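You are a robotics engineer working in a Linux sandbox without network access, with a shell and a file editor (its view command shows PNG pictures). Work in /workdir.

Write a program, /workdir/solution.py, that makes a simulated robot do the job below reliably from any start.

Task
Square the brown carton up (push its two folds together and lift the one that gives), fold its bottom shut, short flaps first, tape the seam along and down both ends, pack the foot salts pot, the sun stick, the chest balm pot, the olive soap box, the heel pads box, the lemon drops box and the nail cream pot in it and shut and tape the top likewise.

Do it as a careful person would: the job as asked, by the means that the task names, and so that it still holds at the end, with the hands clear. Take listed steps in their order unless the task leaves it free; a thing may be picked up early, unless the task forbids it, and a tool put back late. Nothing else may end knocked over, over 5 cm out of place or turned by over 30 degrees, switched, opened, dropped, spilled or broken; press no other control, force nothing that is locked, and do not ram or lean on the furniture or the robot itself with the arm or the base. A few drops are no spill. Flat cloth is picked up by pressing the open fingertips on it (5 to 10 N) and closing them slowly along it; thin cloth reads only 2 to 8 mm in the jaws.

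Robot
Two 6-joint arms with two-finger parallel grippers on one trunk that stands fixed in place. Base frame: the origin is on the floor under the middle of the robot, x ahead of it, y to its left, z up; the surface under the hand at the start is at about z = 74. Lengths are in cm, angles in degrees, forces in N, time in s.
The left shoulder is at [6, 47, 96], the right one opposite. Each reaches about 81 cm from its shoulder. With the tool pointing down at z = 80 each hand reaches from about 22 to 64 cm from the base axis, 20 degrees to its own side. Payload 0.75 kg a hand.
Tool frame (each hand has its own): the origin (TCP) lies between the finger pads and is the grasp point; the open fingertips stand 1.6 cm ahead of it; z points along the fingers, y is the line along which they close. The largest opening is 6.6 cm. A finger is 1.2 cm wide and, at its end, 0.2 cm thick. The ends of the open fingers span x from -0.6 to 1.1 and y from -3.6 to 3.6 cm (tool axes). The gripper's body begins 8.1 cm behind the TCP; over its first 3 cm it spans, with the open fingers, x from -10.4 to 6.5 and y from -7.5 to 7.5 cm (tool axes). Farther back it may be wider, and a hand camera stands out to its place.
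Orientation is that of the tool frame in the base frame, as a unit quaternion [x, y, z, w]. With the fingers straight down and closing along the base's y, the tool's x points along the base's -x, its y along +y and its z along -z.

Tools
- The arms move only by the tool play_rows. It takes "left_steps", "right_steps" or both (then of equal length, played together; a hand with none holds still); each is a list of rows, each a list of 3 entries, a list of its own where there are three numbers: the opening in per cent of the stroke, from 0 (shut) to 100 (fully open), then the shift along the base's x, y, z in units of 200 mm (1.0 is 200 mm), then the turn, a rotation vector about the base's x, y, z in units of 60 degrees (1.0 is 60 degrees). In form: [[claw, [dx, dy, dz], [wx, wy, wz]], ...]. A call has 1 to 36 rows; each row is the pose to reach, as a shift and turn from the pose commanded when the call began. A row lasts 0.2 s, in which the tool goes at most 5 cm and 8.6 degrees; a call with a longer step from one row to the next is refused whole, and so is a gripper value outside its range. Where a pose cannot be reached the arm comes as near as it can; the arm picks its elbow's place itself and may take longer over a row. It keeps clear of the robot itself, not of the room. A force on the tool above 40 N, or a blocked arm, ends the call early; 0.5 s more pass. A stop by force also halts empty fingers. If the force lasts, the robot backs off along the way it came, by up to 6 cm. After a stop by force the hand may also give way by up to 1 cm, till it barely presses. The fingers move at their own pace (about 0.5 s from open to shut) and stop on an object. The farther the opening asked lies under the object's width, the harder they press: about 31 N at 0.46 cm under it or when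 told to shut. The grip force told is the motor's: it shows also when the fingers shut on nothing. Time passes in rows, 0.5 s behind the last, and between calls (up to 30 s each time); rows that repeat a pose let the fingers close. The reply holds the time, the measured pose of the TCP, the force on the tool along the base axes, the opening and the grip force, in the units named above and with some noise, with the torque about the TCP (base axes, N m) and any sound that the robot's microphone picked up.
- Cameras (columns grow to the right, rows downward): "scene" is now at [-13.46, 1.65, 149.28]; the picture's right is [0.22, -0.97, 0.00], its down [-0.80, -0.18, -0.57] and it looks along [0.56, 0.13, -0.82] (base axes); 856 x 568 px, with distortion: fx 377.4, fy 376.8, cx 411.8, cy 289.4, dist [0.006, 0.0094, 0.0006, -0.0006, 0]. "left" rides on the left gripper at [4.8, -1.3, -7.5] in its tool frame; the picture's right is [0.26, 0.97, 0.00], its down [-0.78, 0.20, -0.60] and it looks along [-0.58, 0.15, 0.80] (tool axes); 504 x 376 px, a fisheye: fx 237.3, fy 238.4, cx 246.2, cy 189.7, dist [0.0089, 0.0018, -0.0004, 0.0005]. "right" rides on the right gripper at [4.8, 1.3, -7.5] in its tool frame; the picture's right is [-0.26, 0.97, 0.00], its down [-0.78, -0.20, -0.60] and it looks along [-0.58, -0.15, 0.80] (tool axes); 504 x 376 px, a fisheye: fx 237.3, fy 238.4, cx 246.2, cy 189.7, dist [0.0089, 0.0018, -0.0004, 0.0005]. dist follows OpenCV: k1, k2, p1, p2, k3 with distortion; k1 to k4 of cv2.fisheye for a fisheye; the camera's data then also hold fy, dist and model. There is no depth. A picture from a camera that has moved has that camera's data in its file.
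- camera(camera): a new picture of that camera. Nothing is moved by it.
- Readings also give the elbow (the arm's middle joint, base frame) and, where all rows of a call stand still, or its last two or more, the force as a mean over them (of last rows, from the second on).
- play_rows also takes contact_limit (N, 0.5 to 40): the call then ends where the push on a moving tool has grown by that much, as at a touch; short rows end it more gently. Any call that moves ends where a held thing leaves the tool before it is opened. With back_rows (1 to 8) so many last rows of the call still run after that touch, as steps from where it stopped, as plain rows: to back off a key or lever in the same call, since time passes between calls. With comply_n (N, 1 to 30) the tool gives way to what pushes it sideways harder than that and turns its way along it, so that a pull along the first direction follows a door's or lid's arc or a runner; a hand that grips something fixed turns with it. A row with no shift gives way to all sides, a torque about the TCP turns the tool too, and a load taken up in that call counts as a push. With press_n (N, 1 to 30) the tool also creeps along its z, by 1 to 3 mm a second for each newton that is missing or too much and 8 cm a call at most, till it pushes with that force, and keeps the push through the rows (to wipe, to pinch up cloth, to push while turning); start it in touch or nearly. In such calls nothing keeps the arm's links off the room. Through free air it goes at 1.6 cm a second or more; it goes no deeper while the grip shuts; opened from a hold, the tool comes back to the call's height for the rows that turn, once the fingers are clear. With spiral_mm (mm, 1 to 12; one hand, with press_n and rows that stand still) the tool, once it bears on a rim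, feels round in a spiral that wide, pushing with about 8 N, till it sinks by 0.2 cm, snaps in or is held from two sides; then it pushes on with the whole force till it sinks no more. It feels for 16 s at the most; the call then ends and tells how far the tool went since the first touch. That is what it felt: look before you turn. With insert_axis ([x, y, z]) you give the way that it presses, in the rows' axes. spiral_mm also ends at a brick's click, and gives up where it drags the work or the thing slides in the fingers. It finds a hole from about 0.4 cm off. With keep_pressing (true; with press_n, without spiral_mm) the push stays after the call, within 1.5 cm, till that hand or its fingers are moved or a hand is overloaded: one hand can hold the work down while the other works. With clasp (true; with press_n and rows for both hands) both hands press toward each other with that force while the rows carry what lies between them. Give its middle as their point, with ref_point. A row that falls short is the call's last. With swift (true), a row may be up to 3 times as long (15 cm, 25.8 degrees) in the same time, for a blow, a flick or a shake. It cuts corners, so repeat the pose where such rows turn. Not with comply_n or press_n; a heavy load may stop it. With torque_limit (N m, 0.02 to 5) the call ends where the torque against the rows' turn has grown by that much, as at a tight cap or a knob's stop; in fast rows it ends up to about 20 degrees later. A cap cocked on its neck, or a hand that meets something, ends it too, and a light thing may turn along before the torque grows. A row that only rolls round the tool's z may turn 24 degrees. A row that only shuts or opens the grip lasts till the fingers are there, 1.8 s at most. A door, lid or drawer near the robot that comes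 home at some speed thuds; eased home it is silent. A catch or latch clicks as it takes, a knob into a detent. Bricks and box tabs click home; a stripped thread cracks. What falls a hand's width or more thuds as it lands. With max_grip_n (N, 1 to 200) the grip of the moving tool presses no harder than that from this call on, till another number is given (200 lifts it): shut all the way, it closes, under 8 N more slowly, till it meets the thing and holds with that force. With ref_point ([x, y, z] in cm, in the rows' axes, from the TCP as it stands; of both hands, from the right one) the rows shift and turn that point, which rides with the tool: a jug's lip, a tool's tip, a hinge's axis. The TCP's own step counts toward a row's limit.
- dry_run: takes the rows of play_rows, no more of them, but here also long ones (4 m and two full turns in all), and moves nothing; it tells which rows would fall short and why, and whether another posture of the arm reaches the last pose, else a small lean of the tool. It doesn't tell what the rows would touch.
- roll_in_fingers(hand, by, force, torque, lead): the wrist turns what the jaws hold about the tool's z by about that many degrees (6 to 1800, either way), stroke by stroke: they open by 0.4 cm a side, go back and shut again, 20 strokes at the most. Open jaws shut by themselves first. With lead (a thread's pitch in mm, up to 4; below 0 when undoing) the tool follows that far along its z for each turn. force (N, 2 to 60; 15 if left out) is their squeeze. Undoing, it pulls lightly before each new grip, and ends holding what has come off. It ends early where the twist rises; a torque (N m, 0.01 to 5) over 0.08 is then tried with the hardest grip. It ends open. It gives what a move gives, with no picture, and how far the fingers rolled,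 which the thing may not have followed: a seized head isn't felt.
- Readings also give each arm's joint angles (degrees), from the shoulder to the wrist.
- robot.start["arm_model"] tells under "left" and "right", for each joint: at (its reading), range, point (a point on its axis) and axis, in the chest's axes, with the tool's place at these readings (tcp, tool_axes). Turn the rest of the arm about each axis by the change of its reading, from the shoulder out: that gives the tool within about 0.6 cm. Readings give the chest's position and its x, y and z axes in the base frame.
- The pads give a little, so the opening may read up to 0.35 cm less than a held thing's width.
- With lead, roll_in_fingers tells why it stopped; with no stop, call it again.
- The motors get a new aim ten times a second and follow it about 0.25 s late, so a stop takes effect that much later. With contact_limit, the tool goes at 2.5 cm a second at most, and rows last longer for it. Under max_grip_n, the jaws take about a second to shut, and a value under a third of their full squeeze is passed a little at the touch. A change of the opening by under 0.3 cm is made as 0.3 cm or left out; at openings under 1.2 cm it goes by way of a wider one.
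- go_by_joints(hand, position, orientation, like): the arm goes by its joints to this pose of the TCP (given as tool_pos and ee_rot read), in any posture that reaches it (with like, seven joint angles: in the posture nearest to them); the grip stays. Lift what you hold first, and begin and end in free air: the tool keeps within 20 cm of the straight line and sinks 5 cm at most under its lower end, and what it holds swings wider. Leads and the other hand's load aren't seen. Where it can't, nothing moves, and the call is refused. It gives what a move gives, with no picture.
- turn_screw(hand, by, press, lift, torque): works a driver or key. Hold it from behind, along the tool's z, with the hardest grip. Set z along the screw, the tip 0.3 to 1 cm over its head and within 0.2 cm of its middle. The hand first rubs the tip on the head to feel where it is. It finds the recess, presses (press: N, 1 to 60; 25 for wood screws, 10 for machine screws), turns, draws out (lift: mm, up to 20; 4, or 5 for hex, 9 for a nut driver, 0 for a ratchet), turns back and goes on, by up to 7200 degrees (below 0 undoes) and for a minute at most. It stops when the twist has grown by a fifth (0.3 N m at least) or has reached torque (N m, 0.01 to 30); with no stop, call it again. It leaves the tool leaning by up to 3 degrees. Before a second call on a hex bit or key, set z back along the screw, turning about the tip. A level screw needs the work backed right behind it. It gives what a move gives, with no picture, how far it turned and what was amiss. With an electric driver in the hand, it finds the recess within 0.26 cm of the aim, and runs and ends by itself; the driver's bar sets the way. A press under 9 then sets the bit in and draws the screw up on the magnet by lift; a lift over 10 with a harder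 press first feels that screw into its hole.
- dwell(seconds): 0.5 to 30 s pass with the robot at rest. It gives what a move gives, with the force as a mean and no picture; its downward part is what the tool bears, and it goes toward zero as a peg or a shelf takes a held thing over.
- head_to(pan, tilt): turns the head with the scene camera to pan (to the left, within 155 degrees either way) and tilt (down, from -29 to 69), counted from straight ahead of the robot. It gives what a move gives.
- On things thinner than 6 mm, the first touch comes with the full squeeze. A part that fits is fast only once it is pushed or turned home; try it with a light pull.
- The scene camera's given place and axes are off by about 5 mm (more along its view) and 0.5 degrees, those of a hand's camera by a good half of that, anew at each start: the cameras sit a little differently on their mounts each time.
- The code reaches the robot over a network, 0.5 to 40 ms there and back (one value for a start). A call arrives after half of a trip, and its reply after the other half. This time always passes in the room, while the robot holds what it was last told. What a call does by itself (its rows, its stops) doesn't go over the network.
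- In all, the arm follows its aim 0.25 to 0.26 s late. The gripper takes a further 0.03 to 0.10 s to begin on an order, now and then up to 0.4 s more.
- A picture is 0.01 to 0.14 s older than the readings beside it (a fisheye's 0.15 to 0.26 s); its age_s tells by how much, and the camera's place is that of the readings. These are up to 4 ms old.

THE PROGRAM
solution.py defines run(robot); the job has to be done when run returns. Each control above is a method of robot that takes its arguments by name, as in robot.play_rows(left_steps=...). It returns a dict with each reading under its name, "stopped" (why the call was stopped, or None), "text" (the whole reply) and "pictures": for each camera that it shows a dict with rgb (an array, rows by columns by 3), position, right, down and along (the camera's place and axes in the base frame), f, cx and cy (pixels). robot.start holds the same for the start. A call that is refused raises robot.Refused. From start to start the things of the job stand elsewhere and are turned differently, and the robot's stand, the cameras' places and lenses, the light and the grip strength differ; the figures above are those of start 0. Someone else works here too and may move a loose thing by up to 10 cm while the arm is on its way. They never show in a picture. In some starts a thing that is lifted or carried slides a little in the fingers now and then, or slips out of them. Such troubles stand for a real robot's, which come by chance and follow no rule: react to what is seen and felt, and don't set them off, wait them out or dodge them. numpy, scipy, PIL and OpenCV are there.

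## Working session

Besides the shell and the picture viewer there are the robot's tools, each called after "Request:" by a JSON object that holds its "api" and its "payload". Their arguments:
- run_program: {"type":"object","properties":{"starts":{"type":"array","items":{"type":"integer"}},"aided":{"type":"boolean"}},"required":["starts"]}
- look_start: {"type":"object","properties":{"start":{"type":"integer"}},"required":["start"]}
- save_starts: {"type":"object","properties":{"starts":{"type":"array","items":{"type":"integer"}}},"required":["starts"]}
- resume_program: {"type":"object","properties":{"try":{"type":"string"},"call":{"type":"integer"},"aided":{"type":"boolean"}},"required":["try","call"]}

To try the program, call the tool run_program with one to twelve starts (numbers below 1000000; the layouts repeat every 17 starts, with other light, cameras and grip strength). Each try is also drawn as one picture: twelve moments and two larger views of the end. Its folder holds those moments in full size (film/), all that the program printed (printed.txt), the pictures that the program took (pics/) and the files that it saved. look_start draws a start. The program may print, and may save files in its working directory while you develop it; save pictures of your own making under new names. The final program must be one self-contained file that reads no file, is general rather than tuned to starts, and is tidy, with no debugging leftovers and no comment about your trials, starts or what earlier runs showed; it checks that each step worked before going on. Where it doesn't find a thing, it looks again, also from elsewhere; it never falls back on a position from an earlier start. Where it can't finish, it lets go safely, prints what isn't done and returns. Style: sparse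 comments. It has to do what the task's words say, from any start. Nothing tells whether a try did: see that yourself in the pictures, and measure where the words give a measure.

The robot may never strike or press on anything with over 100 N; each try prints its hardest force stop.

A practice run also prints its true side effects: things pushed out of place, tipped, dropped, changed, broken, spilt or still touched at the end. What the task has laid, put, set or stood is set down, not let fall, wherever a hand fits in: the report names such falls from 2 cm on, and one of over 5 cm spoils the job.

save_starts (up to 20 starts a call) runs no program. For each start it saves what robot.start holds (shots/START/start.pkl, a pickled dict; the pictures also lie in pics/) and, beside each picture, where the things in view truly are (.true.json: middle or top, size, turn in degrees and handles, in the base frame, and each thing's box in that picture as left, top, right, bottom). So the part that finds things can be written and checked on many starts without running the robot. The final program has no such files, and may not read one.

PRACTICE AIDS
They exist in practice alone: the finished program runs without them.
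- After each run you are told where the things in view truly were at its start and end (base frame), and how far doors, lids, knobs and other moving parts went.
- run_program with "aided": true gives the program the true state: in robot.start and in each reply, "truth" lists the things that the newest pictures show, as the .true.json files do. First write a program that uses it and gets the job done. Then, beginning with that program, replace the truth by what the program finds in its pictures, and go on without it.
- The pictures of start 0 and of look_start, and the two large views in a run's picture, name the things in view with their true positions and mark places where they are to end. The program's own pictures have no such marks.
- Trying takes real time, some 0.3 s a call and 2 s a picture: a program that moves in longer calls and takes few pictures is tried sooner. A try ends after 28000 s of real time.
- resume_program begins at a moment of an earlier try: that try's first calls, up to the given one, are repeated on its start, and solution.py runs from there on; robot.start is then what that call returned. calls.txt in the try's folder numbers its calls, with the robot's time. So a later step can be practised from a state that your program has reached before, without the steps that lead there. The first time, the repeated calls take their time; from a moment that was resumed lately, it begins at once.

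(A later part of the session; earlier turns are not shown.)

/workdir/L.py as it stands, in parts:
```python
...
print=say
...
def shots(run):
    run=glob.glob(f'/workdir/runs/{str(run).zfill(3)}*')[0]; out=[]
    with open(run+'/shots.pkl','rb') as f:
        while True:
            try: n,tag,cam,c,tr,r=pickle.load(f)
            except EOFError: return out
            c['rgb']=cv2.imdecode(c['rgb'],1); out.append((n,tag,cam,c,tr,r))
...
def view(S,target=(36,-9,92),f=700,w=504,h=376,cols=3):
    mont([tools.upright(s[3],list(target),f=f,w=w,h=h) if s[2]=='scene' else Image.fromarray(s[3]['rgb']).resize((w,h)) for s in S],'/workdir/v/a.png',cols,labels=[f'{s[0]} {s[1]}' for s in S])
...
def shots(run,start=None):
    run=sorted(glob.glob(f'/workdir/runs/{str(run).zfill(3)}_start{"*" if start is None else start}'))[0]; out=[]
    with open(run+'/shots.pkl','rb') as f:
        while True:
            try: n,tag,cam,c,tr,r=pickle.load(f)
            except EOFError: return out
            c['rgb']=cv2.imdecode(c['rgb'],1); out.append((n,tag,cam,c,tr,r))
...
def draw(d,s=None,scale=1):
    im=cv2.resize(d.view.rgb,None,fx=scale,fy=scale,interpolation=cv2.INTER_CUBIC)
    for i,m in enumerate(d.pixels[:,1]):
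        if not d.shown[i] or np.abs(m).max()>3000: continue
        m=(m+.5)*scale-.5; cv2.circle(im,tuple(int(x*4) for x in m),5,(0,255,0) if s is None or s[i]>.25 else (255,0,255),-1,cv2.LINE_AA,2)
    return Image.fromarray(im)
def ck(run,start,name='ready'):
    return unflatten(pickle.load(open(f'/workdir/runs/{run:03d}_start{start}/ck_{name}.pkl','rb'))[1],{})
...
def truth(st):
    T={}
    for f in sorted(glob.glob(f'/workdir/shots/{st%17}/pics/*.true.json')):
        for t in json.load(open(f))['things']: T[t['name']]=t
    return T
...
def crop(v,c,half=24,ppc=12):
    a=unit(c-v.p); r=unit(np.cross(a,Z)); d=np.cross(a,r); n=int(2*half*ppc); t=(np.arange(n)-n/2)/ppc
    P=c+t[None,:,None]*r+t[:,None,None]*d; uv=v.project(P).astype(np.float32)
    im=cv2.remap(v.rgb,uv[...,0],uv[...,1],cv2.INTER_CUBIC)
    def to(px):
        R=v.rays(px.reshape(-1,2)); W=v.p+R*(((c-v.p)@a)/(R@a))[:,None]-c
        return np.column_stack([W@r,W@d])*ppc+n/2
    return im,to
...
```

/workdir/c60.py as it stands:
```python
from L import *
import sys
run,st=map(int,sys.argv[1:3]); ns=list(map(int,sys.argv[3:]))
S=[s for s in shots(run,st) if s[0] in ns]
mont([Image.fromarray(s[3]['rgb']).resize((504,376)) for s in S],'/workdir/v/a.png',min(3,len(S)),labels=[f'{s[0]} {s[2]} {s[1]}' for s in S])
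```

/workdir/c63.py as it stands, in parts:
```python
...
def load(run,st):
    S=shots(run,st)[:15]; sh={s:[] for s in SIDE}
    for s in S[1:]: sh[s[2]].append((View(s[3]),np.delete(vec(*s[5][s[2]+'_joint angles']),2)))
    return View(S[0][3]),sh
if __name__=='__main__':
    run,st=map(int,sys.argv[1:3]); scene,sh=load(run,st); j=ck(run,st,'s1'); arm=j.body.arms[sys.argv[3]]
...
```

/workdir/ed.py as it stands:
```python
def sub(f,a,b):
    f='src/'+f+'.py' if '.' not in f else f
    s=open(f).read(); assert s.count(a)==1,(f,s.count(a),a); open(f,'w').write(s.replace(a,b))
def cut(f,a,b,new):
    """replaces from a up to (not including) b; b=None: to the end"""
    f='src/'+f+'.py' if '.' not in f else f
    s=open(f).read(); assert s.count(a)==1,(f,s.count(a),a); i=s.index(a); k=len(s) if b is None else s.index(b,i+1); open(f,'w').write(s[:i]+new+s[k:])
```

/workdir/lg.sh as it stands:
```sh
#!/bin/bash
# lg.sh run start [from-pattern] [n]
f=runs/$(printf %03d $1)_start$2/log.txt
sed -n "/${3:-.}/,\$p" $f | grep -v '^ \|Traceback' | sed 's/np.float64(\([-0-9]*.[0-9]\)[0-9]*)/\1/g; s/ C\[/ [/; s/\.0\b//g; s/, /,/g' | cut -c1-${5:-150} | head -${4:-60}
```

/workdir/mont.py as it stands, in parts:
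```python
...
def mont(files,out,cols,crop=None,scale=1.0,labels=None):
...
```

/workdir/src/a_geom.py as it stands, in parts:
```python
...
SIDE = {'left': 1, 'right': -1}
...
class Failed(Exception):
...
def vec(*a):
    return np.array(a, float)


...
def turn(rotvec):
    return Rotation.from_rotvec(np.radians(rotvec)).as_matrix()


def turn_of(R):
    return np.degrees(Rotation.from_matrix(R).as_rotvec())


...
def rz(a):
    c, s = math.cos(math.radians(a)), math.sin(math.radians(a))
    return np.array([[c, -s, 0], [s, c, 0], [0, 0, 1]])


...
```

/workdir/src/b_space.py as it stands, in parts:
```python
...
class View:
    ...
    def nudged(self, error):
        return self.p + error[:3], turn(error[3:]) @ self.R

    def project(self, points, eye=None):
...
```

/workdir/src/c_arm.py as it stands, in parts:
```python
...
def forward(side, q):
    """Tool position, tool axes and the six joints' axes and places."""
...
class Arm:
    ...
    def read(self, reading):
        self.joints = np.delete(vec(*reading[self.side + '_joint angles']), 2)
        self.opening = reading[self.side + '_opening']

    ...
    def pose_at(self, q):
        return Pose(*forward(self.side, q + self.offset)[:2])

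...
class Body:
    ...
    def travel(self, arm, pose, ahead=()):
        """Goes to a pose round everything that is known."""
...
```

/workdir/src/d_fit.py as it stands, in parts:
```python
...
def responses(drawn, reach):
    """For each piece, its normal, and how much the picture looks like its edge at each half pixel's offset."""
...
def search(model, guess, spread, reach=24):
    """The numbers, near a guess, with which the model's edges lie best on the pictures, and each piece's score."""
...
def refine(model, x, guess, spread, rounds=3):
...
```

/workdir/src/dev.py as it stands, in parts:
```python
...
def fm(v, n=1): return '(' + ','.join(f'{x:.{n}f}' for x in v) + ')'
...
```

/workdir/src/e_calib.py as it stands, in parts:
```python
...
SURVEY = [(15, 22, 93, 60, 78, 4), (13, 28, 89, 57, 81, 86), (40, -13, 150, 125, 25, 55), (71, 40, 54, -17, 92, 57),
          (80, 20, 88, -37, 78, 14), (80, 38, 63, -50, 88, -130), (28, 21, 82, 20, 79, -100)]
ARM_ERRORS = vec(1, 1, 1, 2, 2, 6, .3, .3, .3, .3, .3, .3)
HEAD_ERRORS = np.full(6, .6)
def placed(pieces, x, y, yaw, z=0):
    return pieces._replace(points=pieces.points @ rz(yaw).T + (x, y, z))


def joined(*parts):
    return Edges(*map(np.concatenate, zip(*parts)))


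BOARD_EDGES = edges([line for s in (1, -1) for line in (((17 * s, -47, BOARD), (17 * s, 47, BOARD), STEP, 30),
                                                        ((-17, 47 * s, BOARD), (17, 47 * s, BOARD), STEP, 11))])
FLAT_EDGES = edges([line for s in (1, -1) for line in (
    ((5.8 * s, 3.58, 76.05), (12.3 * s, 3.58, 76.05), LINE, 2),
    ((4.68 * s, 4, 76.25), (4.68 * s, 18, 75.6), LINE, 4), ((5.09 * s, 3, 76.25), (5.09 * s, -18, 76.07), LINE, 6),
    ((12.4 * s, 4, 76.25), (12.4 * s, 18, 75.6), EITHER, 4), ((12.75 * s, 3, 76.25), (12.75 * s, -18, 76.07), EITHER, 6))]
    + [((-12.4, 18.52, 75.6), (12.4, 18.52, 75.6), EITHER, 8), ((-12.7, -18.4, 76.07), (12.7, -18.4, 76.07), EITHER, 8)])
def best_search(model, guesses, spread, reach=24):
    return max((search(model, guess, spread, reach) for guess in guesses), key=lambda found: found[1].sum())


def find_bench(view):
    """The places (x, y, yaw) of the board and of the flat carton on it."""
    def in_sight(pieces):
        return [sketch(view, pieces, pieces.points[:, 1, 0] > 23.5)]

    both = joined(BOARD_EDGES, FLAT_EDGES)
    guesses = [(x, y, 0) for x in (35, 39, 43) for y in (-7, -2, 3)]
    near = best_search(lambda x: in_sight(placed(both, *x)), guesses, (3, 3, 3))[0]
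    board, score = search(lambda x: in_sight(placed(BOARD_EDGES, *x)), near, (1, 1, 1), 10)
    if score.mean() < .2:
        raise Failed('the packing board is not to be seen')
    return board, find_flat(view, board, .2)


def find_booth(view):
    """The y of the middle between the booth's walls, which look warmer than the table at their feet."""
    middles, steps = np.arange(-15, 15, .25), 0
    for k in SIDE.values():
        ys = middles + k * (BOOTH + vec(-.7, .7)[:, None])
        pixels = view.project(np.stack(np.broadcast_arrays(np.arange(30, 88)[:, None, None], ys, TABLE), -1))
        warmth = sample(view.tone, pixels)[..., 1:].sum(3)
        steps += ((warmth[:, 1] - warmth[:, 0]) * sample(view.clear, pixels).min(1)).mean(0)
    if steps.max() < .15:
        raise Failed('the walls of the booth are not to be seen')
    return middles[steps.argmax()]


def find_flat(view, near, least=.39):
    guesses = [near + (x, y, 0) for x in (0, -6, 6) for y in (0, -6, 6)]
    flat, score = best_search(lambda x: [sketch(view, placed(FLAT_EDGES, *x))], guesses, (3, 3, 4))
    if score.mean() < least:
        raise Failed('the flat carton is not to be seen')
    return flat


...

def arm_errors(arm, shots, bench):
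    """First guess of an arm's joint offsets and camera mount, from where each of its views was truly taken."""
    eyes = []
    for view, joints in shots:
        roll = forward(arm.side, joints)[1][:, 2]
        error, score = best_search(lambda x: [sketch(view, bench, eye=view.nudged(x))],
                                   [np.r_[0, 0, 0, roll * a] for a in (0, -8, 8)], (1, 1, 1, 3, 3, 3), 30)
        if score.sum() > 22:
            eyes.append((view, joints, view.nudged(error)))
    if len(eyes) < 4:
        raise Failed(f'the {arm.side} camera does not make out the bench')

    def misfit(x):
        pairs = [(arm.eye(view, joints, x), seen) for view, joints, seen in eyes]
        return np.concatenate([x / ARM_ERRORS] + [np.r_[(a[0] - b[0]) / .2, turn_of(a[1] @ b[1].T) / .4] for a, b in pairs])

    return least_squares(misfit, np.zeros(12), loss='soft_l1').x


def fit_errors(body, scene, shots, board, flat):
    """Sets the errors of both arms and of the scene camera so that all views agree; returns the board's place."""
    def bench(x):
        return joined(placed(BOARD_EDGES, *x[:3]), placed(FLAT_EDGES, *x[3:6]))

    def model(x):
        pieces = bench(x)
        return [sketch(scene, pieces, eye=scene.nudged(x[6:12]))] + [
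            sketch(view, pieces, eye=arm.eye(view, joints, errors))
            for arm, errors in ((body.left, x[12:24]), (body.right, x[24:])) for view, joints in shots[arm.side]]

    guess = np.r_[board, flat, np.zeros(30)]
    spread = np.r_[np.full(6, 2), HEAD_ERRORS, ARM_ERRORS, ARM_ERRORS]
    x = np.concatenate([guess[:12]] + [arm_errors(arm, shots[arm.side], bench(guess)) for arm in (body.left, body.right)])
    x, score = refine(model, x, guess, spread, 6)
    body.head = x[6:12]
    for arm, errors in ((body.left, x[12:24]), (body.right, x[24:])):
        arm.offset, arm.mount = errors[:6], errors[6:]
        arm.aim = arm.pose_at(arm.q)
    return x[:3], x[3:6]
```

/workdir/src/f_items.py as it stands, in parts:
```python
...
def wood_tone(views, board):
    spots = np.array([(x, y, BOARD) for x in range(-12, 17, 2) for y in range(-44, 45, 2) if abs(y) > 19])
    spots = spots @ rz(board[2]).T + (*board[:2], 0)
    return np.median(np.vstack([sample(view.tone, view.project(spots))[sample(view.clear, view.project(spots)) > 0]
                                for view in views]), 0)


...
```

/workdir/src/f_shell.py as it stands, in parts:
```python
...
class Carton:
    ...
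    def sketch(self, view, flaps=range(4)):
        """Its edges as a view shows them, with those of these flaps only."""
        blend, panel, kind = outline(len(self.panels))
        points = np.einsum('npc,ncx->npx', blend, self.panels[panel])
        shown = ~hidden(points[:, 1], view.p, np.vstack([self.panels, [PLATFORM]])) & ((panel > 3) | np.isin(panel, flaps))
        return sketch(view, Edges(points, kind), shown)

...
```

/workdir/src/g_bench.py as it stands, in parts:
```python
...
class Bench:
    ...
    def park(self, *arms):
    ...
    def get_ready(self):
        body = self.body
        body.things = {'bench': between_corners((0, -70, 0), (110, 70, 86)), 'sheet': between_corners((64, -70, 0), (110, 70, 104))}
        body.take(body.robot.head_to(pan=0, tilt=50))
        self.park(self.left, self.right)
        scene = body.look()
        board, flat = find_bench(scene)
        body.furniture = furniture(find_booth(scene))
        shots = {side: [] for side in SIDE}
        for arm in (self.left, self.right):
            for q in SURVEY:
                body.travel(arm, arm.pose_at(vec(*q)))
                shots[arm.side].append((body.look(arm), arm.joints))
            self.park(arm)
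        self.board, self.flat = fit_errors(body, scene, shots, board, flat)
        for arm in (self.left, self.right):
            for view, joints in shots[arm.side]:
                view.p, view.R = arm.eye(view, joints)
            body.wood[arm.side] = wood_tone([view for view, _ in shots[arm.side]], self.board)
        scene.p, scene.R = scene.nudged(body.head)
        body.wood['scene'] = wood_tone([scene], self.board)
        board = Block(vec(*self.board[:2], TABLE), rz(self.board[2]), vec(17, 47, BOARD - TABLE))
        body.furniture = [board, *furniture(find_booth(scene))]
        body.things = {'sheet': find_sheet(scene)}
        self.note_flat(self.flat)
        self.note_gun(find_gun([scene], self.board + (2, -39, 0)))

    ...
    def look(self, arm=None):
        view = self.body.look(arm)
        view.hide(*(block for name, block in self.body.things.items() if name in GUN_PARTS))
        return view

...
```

View /workdir/v/a.png

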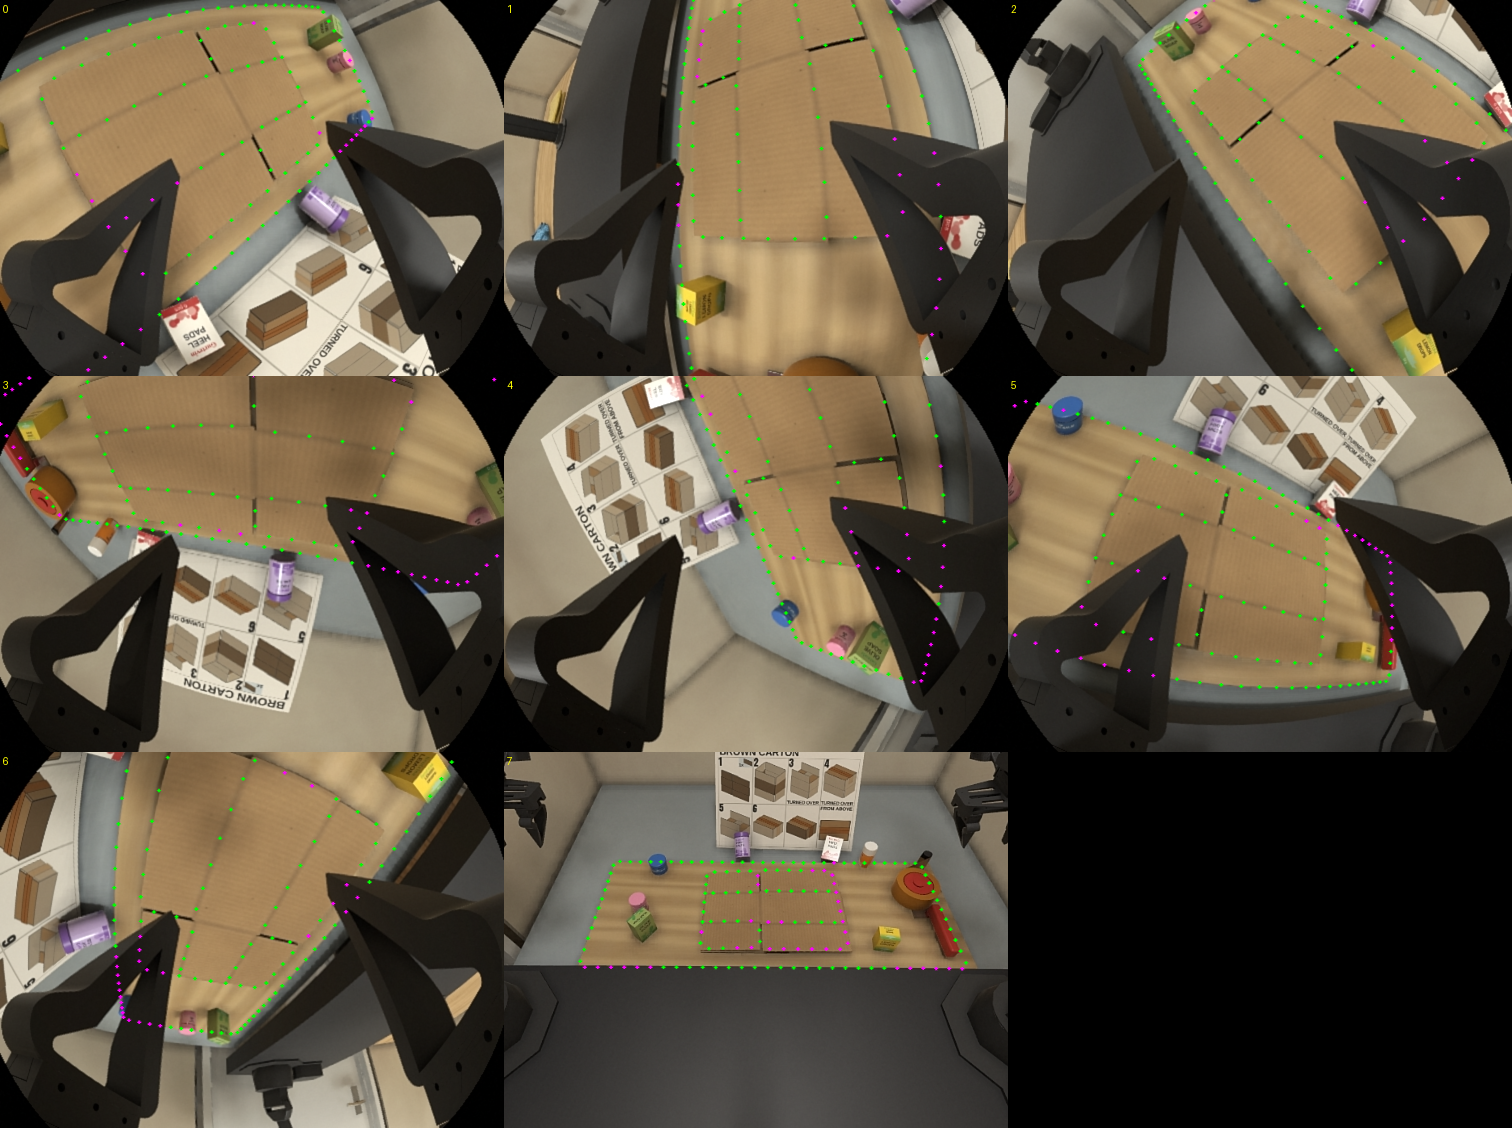

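```bash
cd /workdir && cat > c64.py <<'EOF'
from c63 import *
import glob
def total(v,bench,eye):
    t=responses(sketch(v,bench,eye=eye),4)[1]; off=np.arange(-4,4.1,.5); return (t*np.exp(-off**2/2)).max(1).sum()
for d in sorted(sum((glob.glob(f'runs/{r}_start*') for r in sys.argv[1:]),[])):
    run,st=int(d[5:8]),int(d.split('start')[1])
    try: j=ck(run,st,'s1')
    except Exception: continue
    scene=View(shots(run,st)[0][3]); bench=joined(placed(BOARD_EDGES,*j.board),placed(FLAT_EDGES,*j.flat))
    x,score=best_search(lambda x:[sketch(scene,bench,eye=scene.nudged(x))],[np.zeros(6),j.body.head],HEAD_ERRORS*1.3,12)
    P=vec((27,-33,78),(42,-58,78),(42,40,78),(40,-10,92)); a,b=(scene.project(P,scene.nudged(e)) for e in (x,j.body.head))
    print(f'{run}.{st}',f'{total(scene,bench,scene.nudged(j.body.head)):.0f}->{total(scene,bench,scene.nudged(x)):.0f}',fm(j.body.head),fm(x),'px',fm(np.linalg.norm(a-b,axis=1)))
    if st==19:
        mont([draw(dr,responses(dr,2)[1][:,2:7].max(1),3).crop((700,780,1950,1220)) for dr in (sketch(scene,bench,eye=scene.nudged(e)) for e in (j.body.head,x))],'v/a.png',1)
EOF
python c64.py 104 107 109 113
```

```text
104.10 91->92 (0.6,-0.3,-0.2,-0.2,0.3,0.6) (0.7,-0.4,-0.2,-0.2,0.3,0.6) px (0.1,0.1,0.0,0.1)
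104.11 76->76 (-0.2,-0.5,0.3,-0.1,0.3,-0.6) (-0.1,-0.6,0.3,-0.0,0.3,-0.5) px (0.1,0.1,0.1,0.2)
104.5 93->92 (0.6,-0.1,-0.2,-0.1,0.5,-0.1) (0.8,-0.2,-0.1,-0.1,0.6,-0.1) px (0.3,0.3,0.0,0.2)
104.7 95->96 (0.6,-0.3,0.7,0.2,-0.3,0.2) (0.8,-0.6,0.8,0.3,-0.1,0.3) px (0.3,0.1,0.1,0.4)
104.8 92->93 (0.3,-0.1,1.4,-0.2,0.3,-0.0) (0.5,-0.2,1.6,-0.2,0.5,-0.0) px (0.3,0.1,0.1,0.3)
104.9 93->93 (0.3,-0.2,0.5,0.0,0.4,-1.0) (0.6,-0.2,0.7,0.1,0.6,-1.0) px (0.2,0.2,0.2,0.3)
107.10 91->92 (0.6,-0.3,-0.2,-0.2,0.3,0.6) (0.7,-0.4,-0.2,-0.2,0.3,0.6) px (0.1,0.0,0.0,0.1)
107.12 74->74 (0.6,0.2,-0.0,0.2,0.4,0.3) (0.8,0.2,0.2,0.2,0.7,0.3) px (0.1,0.1,0.0,0.2)
107.13 76->76 (-0.0,0.3,0.4,0.1,0.1,0.4) (0.2,0.4,0.5,0.0,0.3,0.4) px (0.1,0.1,0.2,0.2)
107.14 93->94 (-0.2,-0.3,0.7,-0.3,0.1,1.1) (-0.1,-0.6,0.9,-0.2,0.2,1.2) px (0.3,0.1,0.2,0.3)
107.15 95->95 (1.0,-0.4,-0.8,-0.6,0.2,0.7) (1.0,-0.5,-0.8,-0.5,0.2,0.7) px (0.1,0.1,0.0,0.1)
107.7 96->96 (0.7,-0.3,0.7,0.2,-0.2,0.2) (0.8,-0.5,0.8,0.3,-0.1,0.3) px (0.3,0.0,0.1,0.3)
109.0 91->92 (1.0,-0.1,-0.1,0.1,-0.3,-0.3) (1.0,-0.2,-0.1,0.1,-0.2,-0.3) px (0.0,0.1,0.0,0.0)
109.13 76->76 (0.1,0.4,0.4,0.1,0.2,0.4) (0.2,0.4,0.5,0.0,0.3,0.4) px (0.1,0.1,0.0,0.2)
109.16 94->95 (0.1,-0.7,0.0,-0.2,0.1,0.3) (0.1,-0.9,0.1,-0.1,0.1,0.4) px (0.2,0.1,0.1,0.4)
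109.7 95->96 (0.7,-0.3,0.7,0.2,-0.3,0.2) (0.9,-0.5,0.9,0.3,-0.1,0.3) px (0.3,0.1,0.1,0.4)
109.8 92->93 (0.3,-0.1,1.4,-0.2,0.3,-0.0) (0.5,-0.1,1.7,-0.2,0.5,-0.1) px (0.2,0.2,0.2,0.3)
109.9 92->92 (0.3,-0.1,0.5,0.0,0.4,-1.1) (0.6,-0.1,0.7,0.0,0.6,-1.1) px (0.1,0.1,0.3,0.3)
113.11 76->76 (-0.2,-0.5,0.3,-0.0,0.3,-0.6) (-0.2,-0.6,0.3,-0.0,0.3,-0.6) px (0.0,0.0,0.0,0.1)
113.18 70->70 (-0.5,0.0,0.2,0.2,-0.3,-1.1) (-0.6,0.1,0.1,0.2,-0.4,-1.2) px (0.2,0.2,0.0,0.1)
113.19 66->67 (-0.6,0.7,0.6,-0.5,-0.0,0.7) (0.6,-0.6,-1.1,0.4,-0.1,1.2) px (5.9,9.1,1.1,1.9)
113.20 95->96 (-0.1,-0.6,1.2,-0.3,0.1,0.9) (-0.0,-0.9,1.4,-0.2,0.3,0.9) px (0.4,0.0,0.2,0.4)
113.21 93->95 (-0.1,0.0,0.6,0.1,-0.2,-0.0) (-0.2,-0.0,0.6,0.2,-0.2,-0.0) px (0.1,0.1,0.1,0.1)
113.9 92->93 (0.3,-0.1,0.5,0.0,0.3,-1.0) (0.5,-0.1,0.7,0.0,0.5,-1.1) px (0.1,0.1,0.3,0.3)
```

View /workdir/v/a.png

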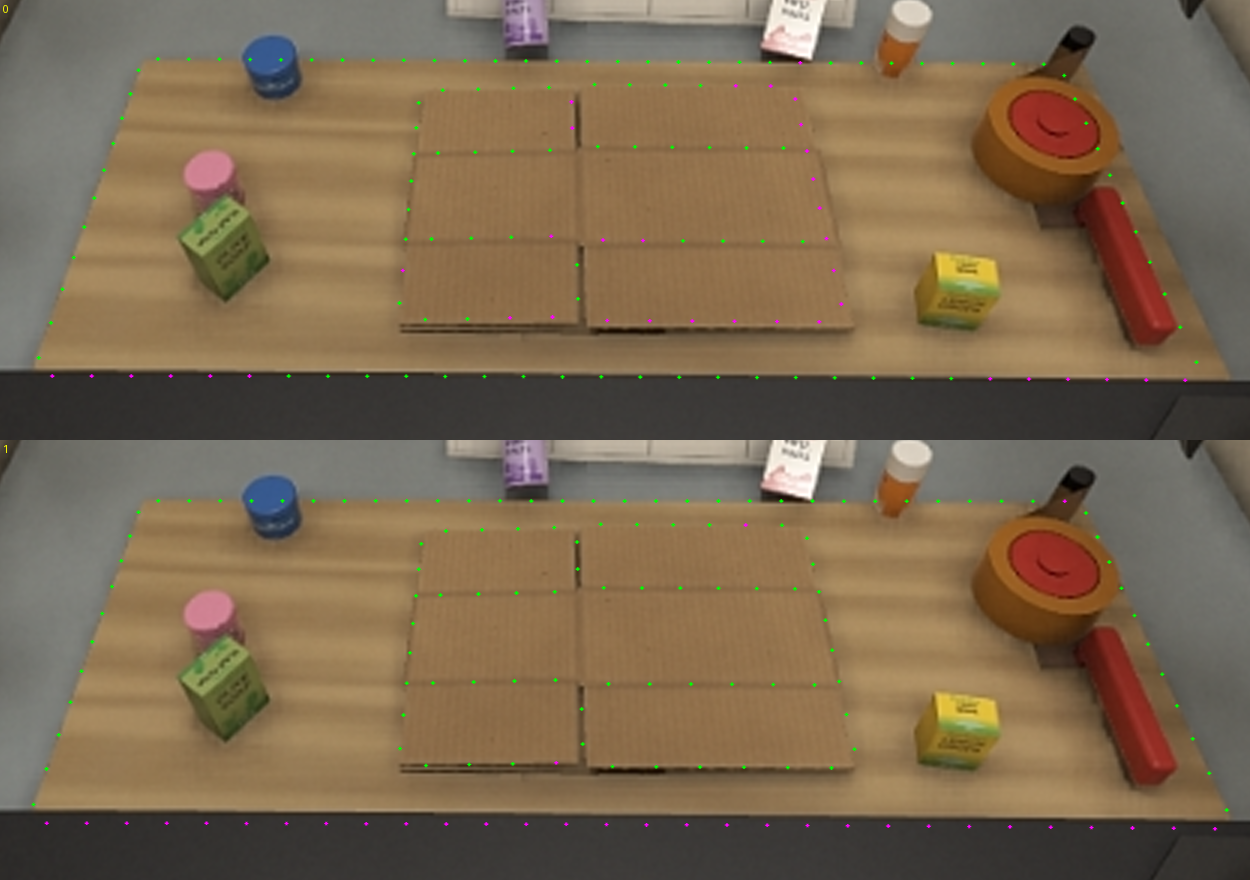

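```bash
cd /workdir && cat > p.py <<'EOF'
from ed import *
f='e_calib'
cut(f,"def find_bench(","def find_booth(",'''def from_head(view, pieces, eye=None):
    """Sketches the pieces that the robot's own platform leaves in the head's sight."""
    return [sketch(view, pieces, pieces.points[:, 1, 0] > 23, eye)]


def find_bench(view):
    """The places (x, y, yaw) of the board and of the flat carton on it."""
    both = joined(BOARD_EDGES, FLAT_EDGES)
    guesses = [(x, y, 0) for x in (35, 39, 43) for y in (-7, -2, 3)]
    near = best_search(lambda x: from_head(view, placed(both, *x)), guesses, (3, 3, 3))[0]
    board, score = search(lambda x: from_head(view, placed(BOARD_EDGES, *x)), near, (1, 1, 1), 10)
    if score.mean() < .2:
        raise Failed('the packing board is not to be seen')
    return board, find_flat(view, board, .2)


''')
s=open('src/e_calib.py').read()
s=s[:s.index("def arm_errors(")]+'''def arm_errors(arm, shots, bench):
    """First guess of an arm's joint offsets and camera mount, from where each of its views was truly taken."""
    def seen_from(view, joints, errors):
        eye, roll = arm.eye(view, joints, errors), forward(arm.side, joints)[1][:, 2]
        guesses = [np.r_[eye[0] - view.p, turn_of(turn(roll * a) @ eye[1] @ view.R.T)] for a in (0, -8, 8)]
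        error, score = best_search(lambda x: [sketch(view, bench, eye=view.nudged(x))], guesses, (1, 1, 1, 3, 3, 3), 30)
        return [(view, joints, view.nudged(error))] * int(score.sum() > 22)

    def misfit(x, eyes):
        pairs = [(arm.eye(view, joints, x), seen) for view, joints, seen in eyes]
        return np.concatenate([x / ARM_ERRORS] + [np.r_[(a[0] - b[0]) / .2, turn_of(a[1] @ b[1].T) / .4] for a, b in pairs])

    errors = np.zeros(12)
    for _ in range(2):
        eyes = [eye for shot in shots for eye in seen_from(*shot, errors)]
        errors = least_squares(misfit, errors, loss='soft_l1', args=(eyes,)).x
    if len(eyes) < 4:
        raise Failed(f'the {arm.side} camera does not make out the bench')
    return errors


def fit_errors(body, scene, shots, board, flat):
    """Sets the errors of both arms and of the scene camera so that all views agree; returns the places of board and carton."""
    def bench(x):
        return joined(placed(BOARD_EDGES, *x[:3]), placed(FLAT_EDGES, *x[3:6]))

    def by_head(x):
        return from_head(scene, bench(x), scene.nudged(x[6:12]))

    def by_all(x):
        pieces = bench(x)
        return by_head(x) + [sketch(view, pieces, eye=arm.eye(view, joints, errors))
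                             for arm, errors in ((body.left, x[12:24]), (body.right, x[24:])) for view, joints in shots[arm.side]]

    guess = np.r_[board, flat, np.zeros(30)]
    spread = np.r_[np.full(6, 2), HEAD_ERRORS, ARM_ERRORS, ARM_ERRORS]
    x = best_search(by_head, [guess[:12] + up * np.eye(12)[8] for up in (0, -1.2, 1.2)], spread[:12].clip(0, .8), 12)[0]
    x = np.concatenate([x] + [arm_errors(arm, shots[arm.side], bench(x)) for arm in (body.left, body.right)])
    x = refine(by_all, x, guess, spread)[0]
    x[6:12] = best_search(lambda head: by_head(np.r_[x[:6], head]), [np.zeros(6), x[6:12]], 1.3 * HEAD_ERRORS, 12)[0]
    x = refine(by_all, x, guess, spread)[0]
    body.head = x[6:12]
    for arm, errors in ((body.left, x[12:24]), (body.right, x[24:])):
        arm.offset, arm.mount = errors[:6], errors[6:]
        arm.aim = arm.pose_at(arm.q)
    return x[:3], x[3:6]
'''
open('src/e_calib.py','w').write(s)
EOF
python p.py; cat > c65.py <<'EOF'
from c63 import *
import glob,time
from multiprocessing import Pool
def total(d):
    t=responses(d,4)[1]; off=np.arange(-4,4.1,.5); return (t*np.exp(-off**2/2)).max(1).sum()
def one(d):
    run,st=int(d[5:8]),int(d.split('start')[1])
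    try: j=ck(run,st,'s1')
    except Exception: return ''
    scene,sh=load(run,st); b=j.body
    def scores(board,flat):
        bench=joined(placed(BOARD_EDGES,*board),placed(FLAT_EDGES,*flat))
        return [total(from_head(scene,bench,scene.nudged(b.head))[0])]+[sum(total(sketch(v,bench,eye=a.eye(v,q))) for v,q in sh[a.side]) for a in (b.left,b.right)]
    old=scores(j.board,j.flat); o=np.r_[b.left.offset,b.right.offset]; t=time.process_time()
    board,flat=fit_errors(b,scene,sh,*find_bench(scene)); T=truth(st).get('packing board',{'centre':[0,0],'yaw':0})
    return f"{run}.{st} {fm(old,0)}->{fm(scores(board,flat),0)} dq{np.abs(np.r_[b.left.offset,b.right.offset]-o).max():.1f} B{fm(j.board-(*T['centre'][:2],T['yaw']+90))}->{fm(board-(*T['centre'][:2],T['yaw']+90))} {time.process_time()-t:.0f}s"
if __name__=='__main__':
    D={int(d.split('start')[1]):d for d in sorted(sum((glob.glob(f'runs/{r}_start*') for r in sys.argv[1:]),[]))}
    for l in Pool(2).map(one,list(D.values())): print(l.replace('-0.0','0').replace('0.','.'))
EOF
OMP_NUM_THREADS=1 python c65.py 096 104 107 109 113
```

```text
109.0 (91,436,412)->(91,436,412) dq.0 B(.5,.0,-.2)->(.5,.0,-.2) 4s
96.1 (66,372,398)->(71,373,397) dq.0 B(.3,-.6,-.9)->(.3,-.6,-.9) 4s
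96.3 (88,427,394)->(87,427,394) dq.0 B(-.1,.2,.1)->(-.1,.2,.1) 3s
96.4 (94,421,424)->(94,421,424) dq.0 B(-.5,-.2,-.3)->(-.5,-.2,-.3) 4s
104.5 (93,391,425)->(93,391,426) dq.0 B(.1,-.2,-.1)->(.1,-.2,-.1) 4s
96.6 (92,400,356)->(92,400,357) dq.0 B(-.1,-.8,-.3)->(-.1,-.7,-.3) 4s
107.10 (91,396,395)->(91,395,395) dq.0 B(.7,.4,.9)->(.7,.4,.9) 4s
113.11 (68,356,348)->(68,356,348) dq.0 B(-.6,.1,.8)->(-.6,.1,.8) 4s
109.7 (88,409,377)->(88,409,377) dq.0 B(.0,-.1,-.2)->(.0,-.1,-.2) 4s
109.8 (92,406,430)->(93,406,430) dq.0 B(.7,0,.2)->(.7,0,.2) 4s
113.9 (92,387,425)->(92,387,425) dq.0 B(.3,-.5,-.9)->(.3,-.5,-.9) 4s
107.12 (70,363,358)->(71,362,358) dq.0 B(.1,-.2,.3)->(.1,-.2,.3) 4s
109.13 (70,373,384)->(72,373,384) dq.0 B(.5,.5,.5)->(.5,.5,.5) 4s
107.14 (93,400,395)->(94,400,396) dq.0 B(.2,.2,.2)->(.2,.2,.2) 4s
107.15 (91,414,416)->(91,414,416) dq.0 B(-.1,.2,.4)->(-.1,.2,.4) 3s
109.16 (94,424,412)->(94,425,412) dq.0 B(.1,-.1,.0)->(.1,-.1,.0) 4s
113.18 (70,352,402)->(71,353,402) dq.0 B(.3,-.5,-.8)->(.3,-.5,-.8) 3s
113.19 (53,396,354)->(69,399,351) dq.0 B(-.4,.3,.7)->(-.4,.1,.6) 4s
113.20 (88,410,421)->(89,410,421) dq.0 B(-.1,.3,.2)->(-.1,.3,.2) 4s
113.21 (93,417,404)->(95,417,404) dq.0 B(-.6,-.1,-.1)->(-.6,-.1,-.1) 4s
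```

```bash
cd /workdir && cat > c66.py <<'EOF'
from c65 import *
def trial(arg):
    d,seed=arg; run,st=int(d[5:8]),int(d.split('start')[1]); j=ck(run,st,'s1'); scene,sh=load(run,st); b=j.body
    def scores(board,flat):
        bench=joined(placed(BOARD_EDGES,*board),placed(FLAT_EDGES,*flat))
        return vec(total(from_head(scene,bench,scene.nudged(b.head))[0]),*[sum(total(sketch(v,bench,eye=a.eye(v,q))) for v,q in sh[a.side]) for a in (b.left,b.right)])
    ref=scores(*fit_errors(b,scene,sh,*find_bench(scene))); out=''
    true={a.side:[(a.eye(v,q),q+a.offset) for v,q in sh[a.side]] for a in (b.left,b.right)}; head=scene.nudged(b.head)
    for k in range(4):
        rng=np.random.default_rng(seed*10+k); scene.p,scene.R=head; e=rng.normal(0,(.6,.5,.8,.4,.4,.7)); scene.p,scene.R=scene.nudged(e); O={}
        for side in SIDE:
            o=O[side]=rng.normal(0,(1.4,.4,.5,4,2.3,5))
            for i,((p,R),q) in enumerate(true[side]):
                v=sh[side][i][0]; (p1,R1),(p0,R0)=forward(side,q)[:2],forward(side,q-o)[:2]
                v.p,v.R=p0+R0@R1.T@(p-p1),R0@R1.T@R; sh[side][i]=(v,q-o)
        try:
            board,flat=find_bench(scene); find_booth(scene); s=scores(*fit_errors(b,scene,sh,board,flat))
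            if (s/ref).min()<.95: out+=f'{run}.{st}/{k} {fm(ref,0)}->{fm(s,0)} head{fm(e)} L{fm(O["left"],0)} R{fm(O["right"],0)}\n'
        except Failed as f: out+=f'{run}.{st}/{k} {f} L{fm(O["left"],0)} R{fm(O["right"],0)}\n'
    return out
if __name__=='__main__':
    D={int(d.split('start')[1]):d for d in sorted(sum((glob.glob(f'runs/{r}_start*') for r in sys.argv[1:]),[]))}
    print(len(D)*4,'trials\n'+''.join(Pool(2).map(trial,[(d,i) for i,d in enumerate(D.values())])))
EOF
OMP_NUM_THREADS=1 timeout 560 python c66.py 096 104 107 109 113
```

```text
80 trials
109.0/3 (91,436,412)->(91,208,416) head(1.2,-1.3,0.3,-0.2,-0.2,-0.2) L(-3,-0,-0,13,1,-2) R(-0,-0,-1,-2,1,-1)
96.3/3 (87,427,394)->(89,322,387) head(0.3,0.1,-0.0,-0.9,0.2,-1.5) L(1,0,0,3,1,-3) R(-0,1,-0,-1,-2,-3)
104.5/2 (93,391,426)->(80,313,346) head(0.2,-0.5,0.6,0.4,-0.8,-0.9) L(0,-0,-0,-3,2,4) R(0,0,0,-3,1,-5)
107.10/1 (91,395,395)->(90,328,395) head(-0.3,-0.5,0.8,-0.5,-0.7,0.5) L(1,-0,-0,11,-2,-3) R(2,0,1,3,-1,1)
107.15/0 (91,414,416)->(90,206,417) head(-0.7,0.9,-0.9,1.0,-0.7,0.3) L(-1,-1,-0,-11,3,2) R(-0,-0,1,-6,2,-1)
```

```bash
cd /workdir && cat > p.py <<'EOF'
s=open('src/e_calib.py').read()
s=s[:s.index("def arm_errors(")]+'''def seen_from(arm, view, joints, errors, bench):
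    """Where a hand's view was truly taken, going by the bench in it; None if that doesn't show well."""
    eyes = [arm.eye(view, joints, errors + by * np.eye(12)[joint]) for joint, by in ((0, 0), (3, -8), (3, 8), (5, -8), (5, 8))]
    guesses = [np.r_[p - view.p, turn_of(R @ view.R.T)] for p, R in eyes]
    error, score = best_search(lambda x: [sketch(view, bench, eye=view.nudged(x))], guesses, (1, 1, 1, 3, 3, 3), 30)
    return view.nudged(error) if score.sum() > 22 else None


def errors_of(arm, x):
    return x[12:24] if arm.sign > 0 else x[24:]


def agreed(x, sightings):
    """Moves the bench and sets the arms' errors so that the hands' cameras come to where they were seen to be."""
    def changed(by):
        G = rz(by[2])[:2, :2]
        return np.r_[x[:3] + by[:3], x[:2] + by[:2] + G @ (x[3:5] - x[:2]), x[5] + by[2], x[6:12], by[3:]]

    def misfit(by):
        now, misses = changed(by), [by / np.r_[2, 2, 2, ARM_ERRORS, ARM_ERRORS]]
        for arm, view, joints, seen in sightings:
            p, R = arm.eye(view, joints, errors_of(arm, now))
            misses += [(p - (*now[:2], 0) - rz(by[2]) @ (seen[0] - (*x[:2], 0))) / .2, turn_of(R @ seen[1].T @ rz(-by[2])) / .4]
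        return np.concatenate(misses)

    return changed(least_squares(misfit, np.r_[0, 0, 0, x[12:]], loss='soft_l1', ftol=1e-3).x)


def fit_errors(body, scene, shots, board, flat):
    """Sets the errors of both arms and of the scene camera so that all views agree; returns the places of board and carton."""
    def bench(x):
        return joined(placed(BOARD_EDGES, *x[:3]), placed(FLAT_EDGES, *x[3:6]))

    def by_head(x):
        return from_head(scene, bench(x), scene.nudged(x[6:12]))

    def by_all(x):
        pieces = bench(x)
        return by_head(x) + [sketch(view, pieces, eye=arm.eye(view, joints, errors_of(arm, x))) for arm, view, joints in shots]

    guess = np.r_[board, flat, np.zeros(30)]
    spread = np.r_[np.full(6, 2), HEAD_ERRORS, ARM_ERRORS, ARM_ERRORS]
    heights = [guess[:12] + up * np.eye(12)[8] for up in (0, -1.2, 1.2)]
    x = np.r_[best_search(by_head, heights, spread[:12].clip(0, .8), 12)[0], guess[12:]]
    for _ in range(2):
        sightings = [(*shot, seen_from(*shot, errors_of(shot[0], x), bench(x))) for shot in shots]
        sightings = [sighting for sighting in sightings if sighting[3]]
        x = agreed(x, sightings)
        x[6:12] = best_search(lambda head: by_head(np.r_[x[:6], head]), [np.zeros(6), x[6:12]], 1.3 * HEAD_ERRORS, 16)[0]
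        x = refine(by_all, x, guess, spread, 4)[0]
    body.head = x[6:12]
    for arm in body.arms.values():
        if sum(sighting[0] is arm for sighting in sightings) < 4:
            raise Failed(f'the {arm.side} camera does not make out the bench')
        arm.offset, arm.mount = np.split(errors_of(arm, x), 2)
        arm.aim = arm.pose_at(arm.q)
    return x[:3], x[3:6]
'''
open('src/e_calib.py','w').write(s)
from ed import *
cut('g_bench',"        shots = {side: [] for side in SIDE}","        scene.p, scene.R",'''        shots = []
        for arm in (self.left, self.right):
            for q in SURVEY:
                body.travel(arm, arm.pose_at(vec(*q)))
                shots.append((arm, body.look(arm), arm.joints))
            self.park(arm)
        self.board, self.flat = fit_errors(body, scene, shots, board, flat)
        for arm, view, joints in shots:
            view.p, view.R = arm.eye(view, joints)
        for side in SIDE:
            body.wood[side] = wood_tone([view for arm, view, _ in shots if arm.side == side], self.board)
''')
EOF
python p.py; cat >> c63.py <<'EOF'
_fe=fit_errors
def fit_errors(b,scene,sh,board,flat): return _fe(b,scene,[(b.arms[s],v,q) for s in sh for v,q in sh[s]],board,flat)
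EOF
sed -i 's/for k in range(4):/for k in range(4):/' c66.py
(OMP_NUM_THREADS=1 python c65.py 109 113 | cut -c1-100; OMP_NUM_THREADS=1 python c66.py 096 104 107 109 113) > c66.out 2>&1 &
sleep 570; cat c66.out
```

```text
109.0 (91,436,412)->(92,436,412) dq.0 B(.5,.0,-.2)->(.5,.0,-.2) 6s
109.13 (70,373,384)->(72,373,384) dq.0 B(.5,.5,.5)->(.5,.5,.5) 5s
109.16 (94,424,412)->(94,425,412) dq.0 B(.1,-.1,.0)->(.1,-.1,.0) 6s
109.7 (88,409,377)->(89,409,377) dq.0 B(.0,-.1,-.2)->(.0,-.1,-.2) 5s
109.8 (92,406,430)->(92,406,430) dq.0 B(.7,0,.2)->(.7,0,.1) 5s
113.9 (92,387,425)->(92,387,425) dq.0 B(.3,-.5,-.9)->(.3,-.5,-.9) 5s
113.11 (68,356,348)->(68,356,348) dq.0 B(-.6,.1,.8)->(-.6,.1,.8) 5s
113.18 (70,352,402)->(71,353,402) dq.0 B(.3,-.5,-.8)->(.3,-.5,-.8) 6s
113.19 (53,396,354)->(69,399,351) dq.0 B(-.4,.3,.7)->(-.4,.1,.6) 6s
113.20 (88,410,421)->(88,410,421) dq.0 B(-.1,.3,.2)->(-.1,.3,.2) 6s
113.21 (93,417,404)->(94,417,404) dq.0 B(-.6,-.1,-.1)->(-.6,-.1,-.1) 6s
80 trials
```

```bash
cd /workdir && ./lg.sh 113 11 "its bottom" 42 150 | grep -v "pinch\|begun\|twist" | cut -c1-150; ./lg.sh 113 20 "its bottom" 60 150 | grep -A9 "left out"; python c60.py 113 11 $(grep -m4 "left out\|creased\|swept\|across" runs/113_start11/log.txt | cut -d' ' -f1)
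```

```text
== folding and taping its bottom
275 seen (35.5,-11.5,47.4,4.4,0.5,24.9,-2.1,-0.5) 129 | a=86 bb=0 fb=-1 lb=24 rb=-0 [30.3,-16.9,87.5] y-43 t90
297 seen (34.9,-11.8,50.5,3.1,0.8,25.1,0.8,26.2) 123 | a=87 bb=0 fb=-1 lb=24 rb=25 [30.1,-17.7,87.5] y-39 t90
305 carried l(-0.2,0.1,-0.4)o6.6 r(-0.2,-0.4,-0.2)o0.3 a=84 bb=0 fb=-2 lb=24 rb=25 [29.2,-18.3,88.5] y-46 t94
313 seen (35,-12.9,43.9,5.3,0.5,25,1.8,26) 121 | a=84 bb=0 fb=0 lb=24 rb=25 [29.5,-17.9,87.5] y-46 t90
322 arc l(1,0,0.6)o6.5 r(-0.4,0.7,0.1)o6.6 a=87 fb=-1 ft=-2 lb=112 rb=113 [30.2,-18.3,87.5] y-45 t90
324 roll l(0.5,-0,0.1)o4.1 r(-1.1,1.2,-0.2)o4.1 a=88 bb=-1 fb=55 lb=100 rb=99 [30.3,-18.2,87.5] y-47 t90
326 left out l(0,-0.1,-0.1)o6.6 r(-0.7,0.7,-0.1)o4.2 a=89 bb=-1 fb=54 lb=88 rb=100 [30.7,-18.2,87.8] y-48 t90
332 seen (36.2,-13.1,41.7,0,-2.6,81.8,57.9,96) 75 | a=90 bb=-1 fb=54 lb=88 rb=100 [30.8,-18.3,87.8] y-48 t90
338 creased l(4.5,2.9,-0.6)o0 r(-0.6,0.3,-0.1)o4.1 a=89 bb=14 fb=55 lb=88 rb=101 [30.7,-18.7,87.8] y-48 t90
340 swept l(0.7,0.2,1.5)o0 r(-0.9,0.7,-0.2)o4.1 a=90 bb=19 fb=55 lb=87 rb=99 [30.3,-18.8,87.5] y-45 t90
refit (35.2,-13.2,45.6,-0.3,56.7,88,55.8,95)
344 across l(-0.6,-0.6,3)o0 r(-0.7,0.6,-0.2)o4.1 a=90 bb=23 fb=54 lb=87 rb=99 [30.4,-18.8,87.5] y-45 t90
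346 right out l(-0.6,-0.6,3.1)o0 r(-0.1,-0.1,0)o6.6 a=90 bb=23 fb=47 lb=86 rb=87 [30.6,-18.6,87.5] y-45 t90
STOP 348 stopped in row 3 (left hand): the force on the tool passed its limit at 45 N (the readings are from after the stop); the commanded pose is no
349 lowered l(0,0,0)o0 r(0,0,0)o6.6 a=90 bb=23 fb=43 lb=86 rb=87 [30.4,-18.9,87.5] y-45 t90
STOP 352 stopped in row 3 (left hand): the force on the tool passed its limit at 40 N (the readings are from after the stop); the commanded pose is no
353 lowered l(0,0,0)o0 r(0,0,0)o6.6 a=90 bb=21 fb=40 lb=86 rb=86 [30.4,-19.2,87.5] y-45 t90
STOP 356 stopped in row 3 (left hand): the force on the tool passed its limit at 40 N (the readings are from after the stop); the commanded pose is no
357 lowered l(0,0,0)o0 r(0,0,0)o6.6 a=90 bb=19 fb=39 lb=86 rb=86 [31,-19,87.5] y-44 t90
367 seen (35.8,-13.3,45.6,0.6,12.3,80.9,31.5,82) 125 | a=90 bb=12 fb=29 lb=85 rb=84 [30.9,-19,87.5] y-44 t90
377 arc l(0.1,-0.1,1.1)o6.4 r(0.3,-0.1,0.9)o6.3 a=90 bb=12 fb=29 lb=99 rb=101 [30.9,-18.9,87.5] y-44 t90
379 roll l(0.3,0,0.1)o4.2 r(-0.3,0.6,0.1)o4.3 a=90 bb=12 fb=59 lb=99 rb=99 [30.4,-19.4,87.5] y-45 t90
381 left out l(0.3,-0,0)o6.6 r(-0.3,0.6,-0)o4.1 a=90 bb=12 fb=60 ft=3 lb=88 rb=99 [30.5,-19.3,87.5] y-45 t90
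387 seen (35.6,-13.6,45.1,-0.6,12.6,87.6,61.6,96.5) 80 | a=90 bb=12 fb=60 ft=3 lb=88 rb=99 [30.5,-19.3,87.5] y-45 t90
393 creased l(-0.2,0.1,-0.4)o0 r(-0.3,0.5,-0)o4.2 a=90 bb=85 fb=60 lb=89 rb=99 [30.5,-19.4,87.5] y-45 t90
395 swept l(0.1,0,0)o0 r(-0.3,0.5,-0)o4.2 a=90 bb=42 fb=60 lb=88 rb=99 [30.5,-19.4,87.5] y-45 t90
refit (35.6,-13.7,44.9,-0,42.9,88,57.8,95)
399 across l(-0.5,-0.3,1.5)o0 r(-0.3,0.5,-0.1)o4.1 a=90 bb=60 fb=60 lb=88 rb=100 [30.5,-19.4,87.5] y-45 t90
401 right out l(-0.4,-0.2,1.5)o0 r(-0.1,-0.2,0.1)o6.6 a=90 bb=61 fb=60 lb=88 rb=88 [30.6,-19.3,87.5] y-45 t90
404 lowered l(-0.1,0.1,-0.1)o0 r(-0.1,-0.1,0.2)o6.6 a=90 bb=89 fb=89 lb=90 rb=90 [30.7,-19.1,87.7] y-45 t90
406 down l(0,0.2,-0.3)o0 r(-0.1,-0.1,0.3)o6.6 a=90 bb=90 fb=90 lb=90 rb=90 [30.8,-19.1,87.6] y-45 t90
410 seen (35.9,-13.6,45.2,-0.5,90,90,90,90) 77 | a=90 bb=90 fb=90 lb=90 rb=90 [30.8,-19.1,87.6] y-45 t90
gapes -0.6341801706004428
gun [ 38.14 -41.77   1.01] [ 38.07 -41.94   0.17]
379 left out l(0.3,-0.2,0.1)o6.6 r(-0.8,1,-0.1)o4.2 a=88 bb=-6 fb=58 lb=88 rb=100 [30.3,-18.3,87.8] y-49 t90
385 seen (36.3,-13.4,41.3,1.4,-6.4,82,54.3,96.8) 75 | a=88 bb=-6 fb=58 lb=88 rb=100 [30.3,-18.4,87.8] y-49 t90
391 creased l(-0,-0.1,-0.3)o0 r(-0.7,0.6,-0.2)o4.2 a=88 bb=86 fb=60 lb=89 rb=101 [30.3,-18.7,87.9] y-48 t90
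393 swept l(0.1,-0.3,0.1)o0 r(-0.7,0.7,-0.2)o4.2 a=88 bb=48 fb=59 lb=89 rb=100 [30.3,-18.7,87.8] y-48 t90
refit (34,-15.6,40.8,0.6,53.5,88,57.7,95)
397 across l(-0.2,-0.5,1.6)o0 r(-0.7,0.6,-0.2)o4.1 a=89 bb=44 fb=60 lb=88 rb=99 [30.5,-18.8,87.5] y-48 t90
399 right out l(-0.1,-0.4,1.4)o0 r(-0,0.1,-0.1)o6.6 a=89 bb=45 fb=60 lb=88 rb=87 [30.6,-18.9,87.5] y-48 t90
402 lowered l(-1.1,-0.5,-0.2)o0 r(-0,0,0.1)o6.6 a=88 bb=79 fb=89 lb=90 rb=90 [31.2,-17.9,87.5] y-49 t90
404 down l(-1,-0.5,-0.3)o0 r(-0,0,0.1)o6.6 a=88 bb=81 fb=90 lb=90 rb=90 [31.2,-17.9,87.6] y-49 t90
408 seen (37.1,-12.9,41.2,2.2,90,90,90,90) 61 | a=88 bb=81 fb=90 ft=-2 lb=90 rb=90 [31.3,-17.8,87.5] y-49 t90
```

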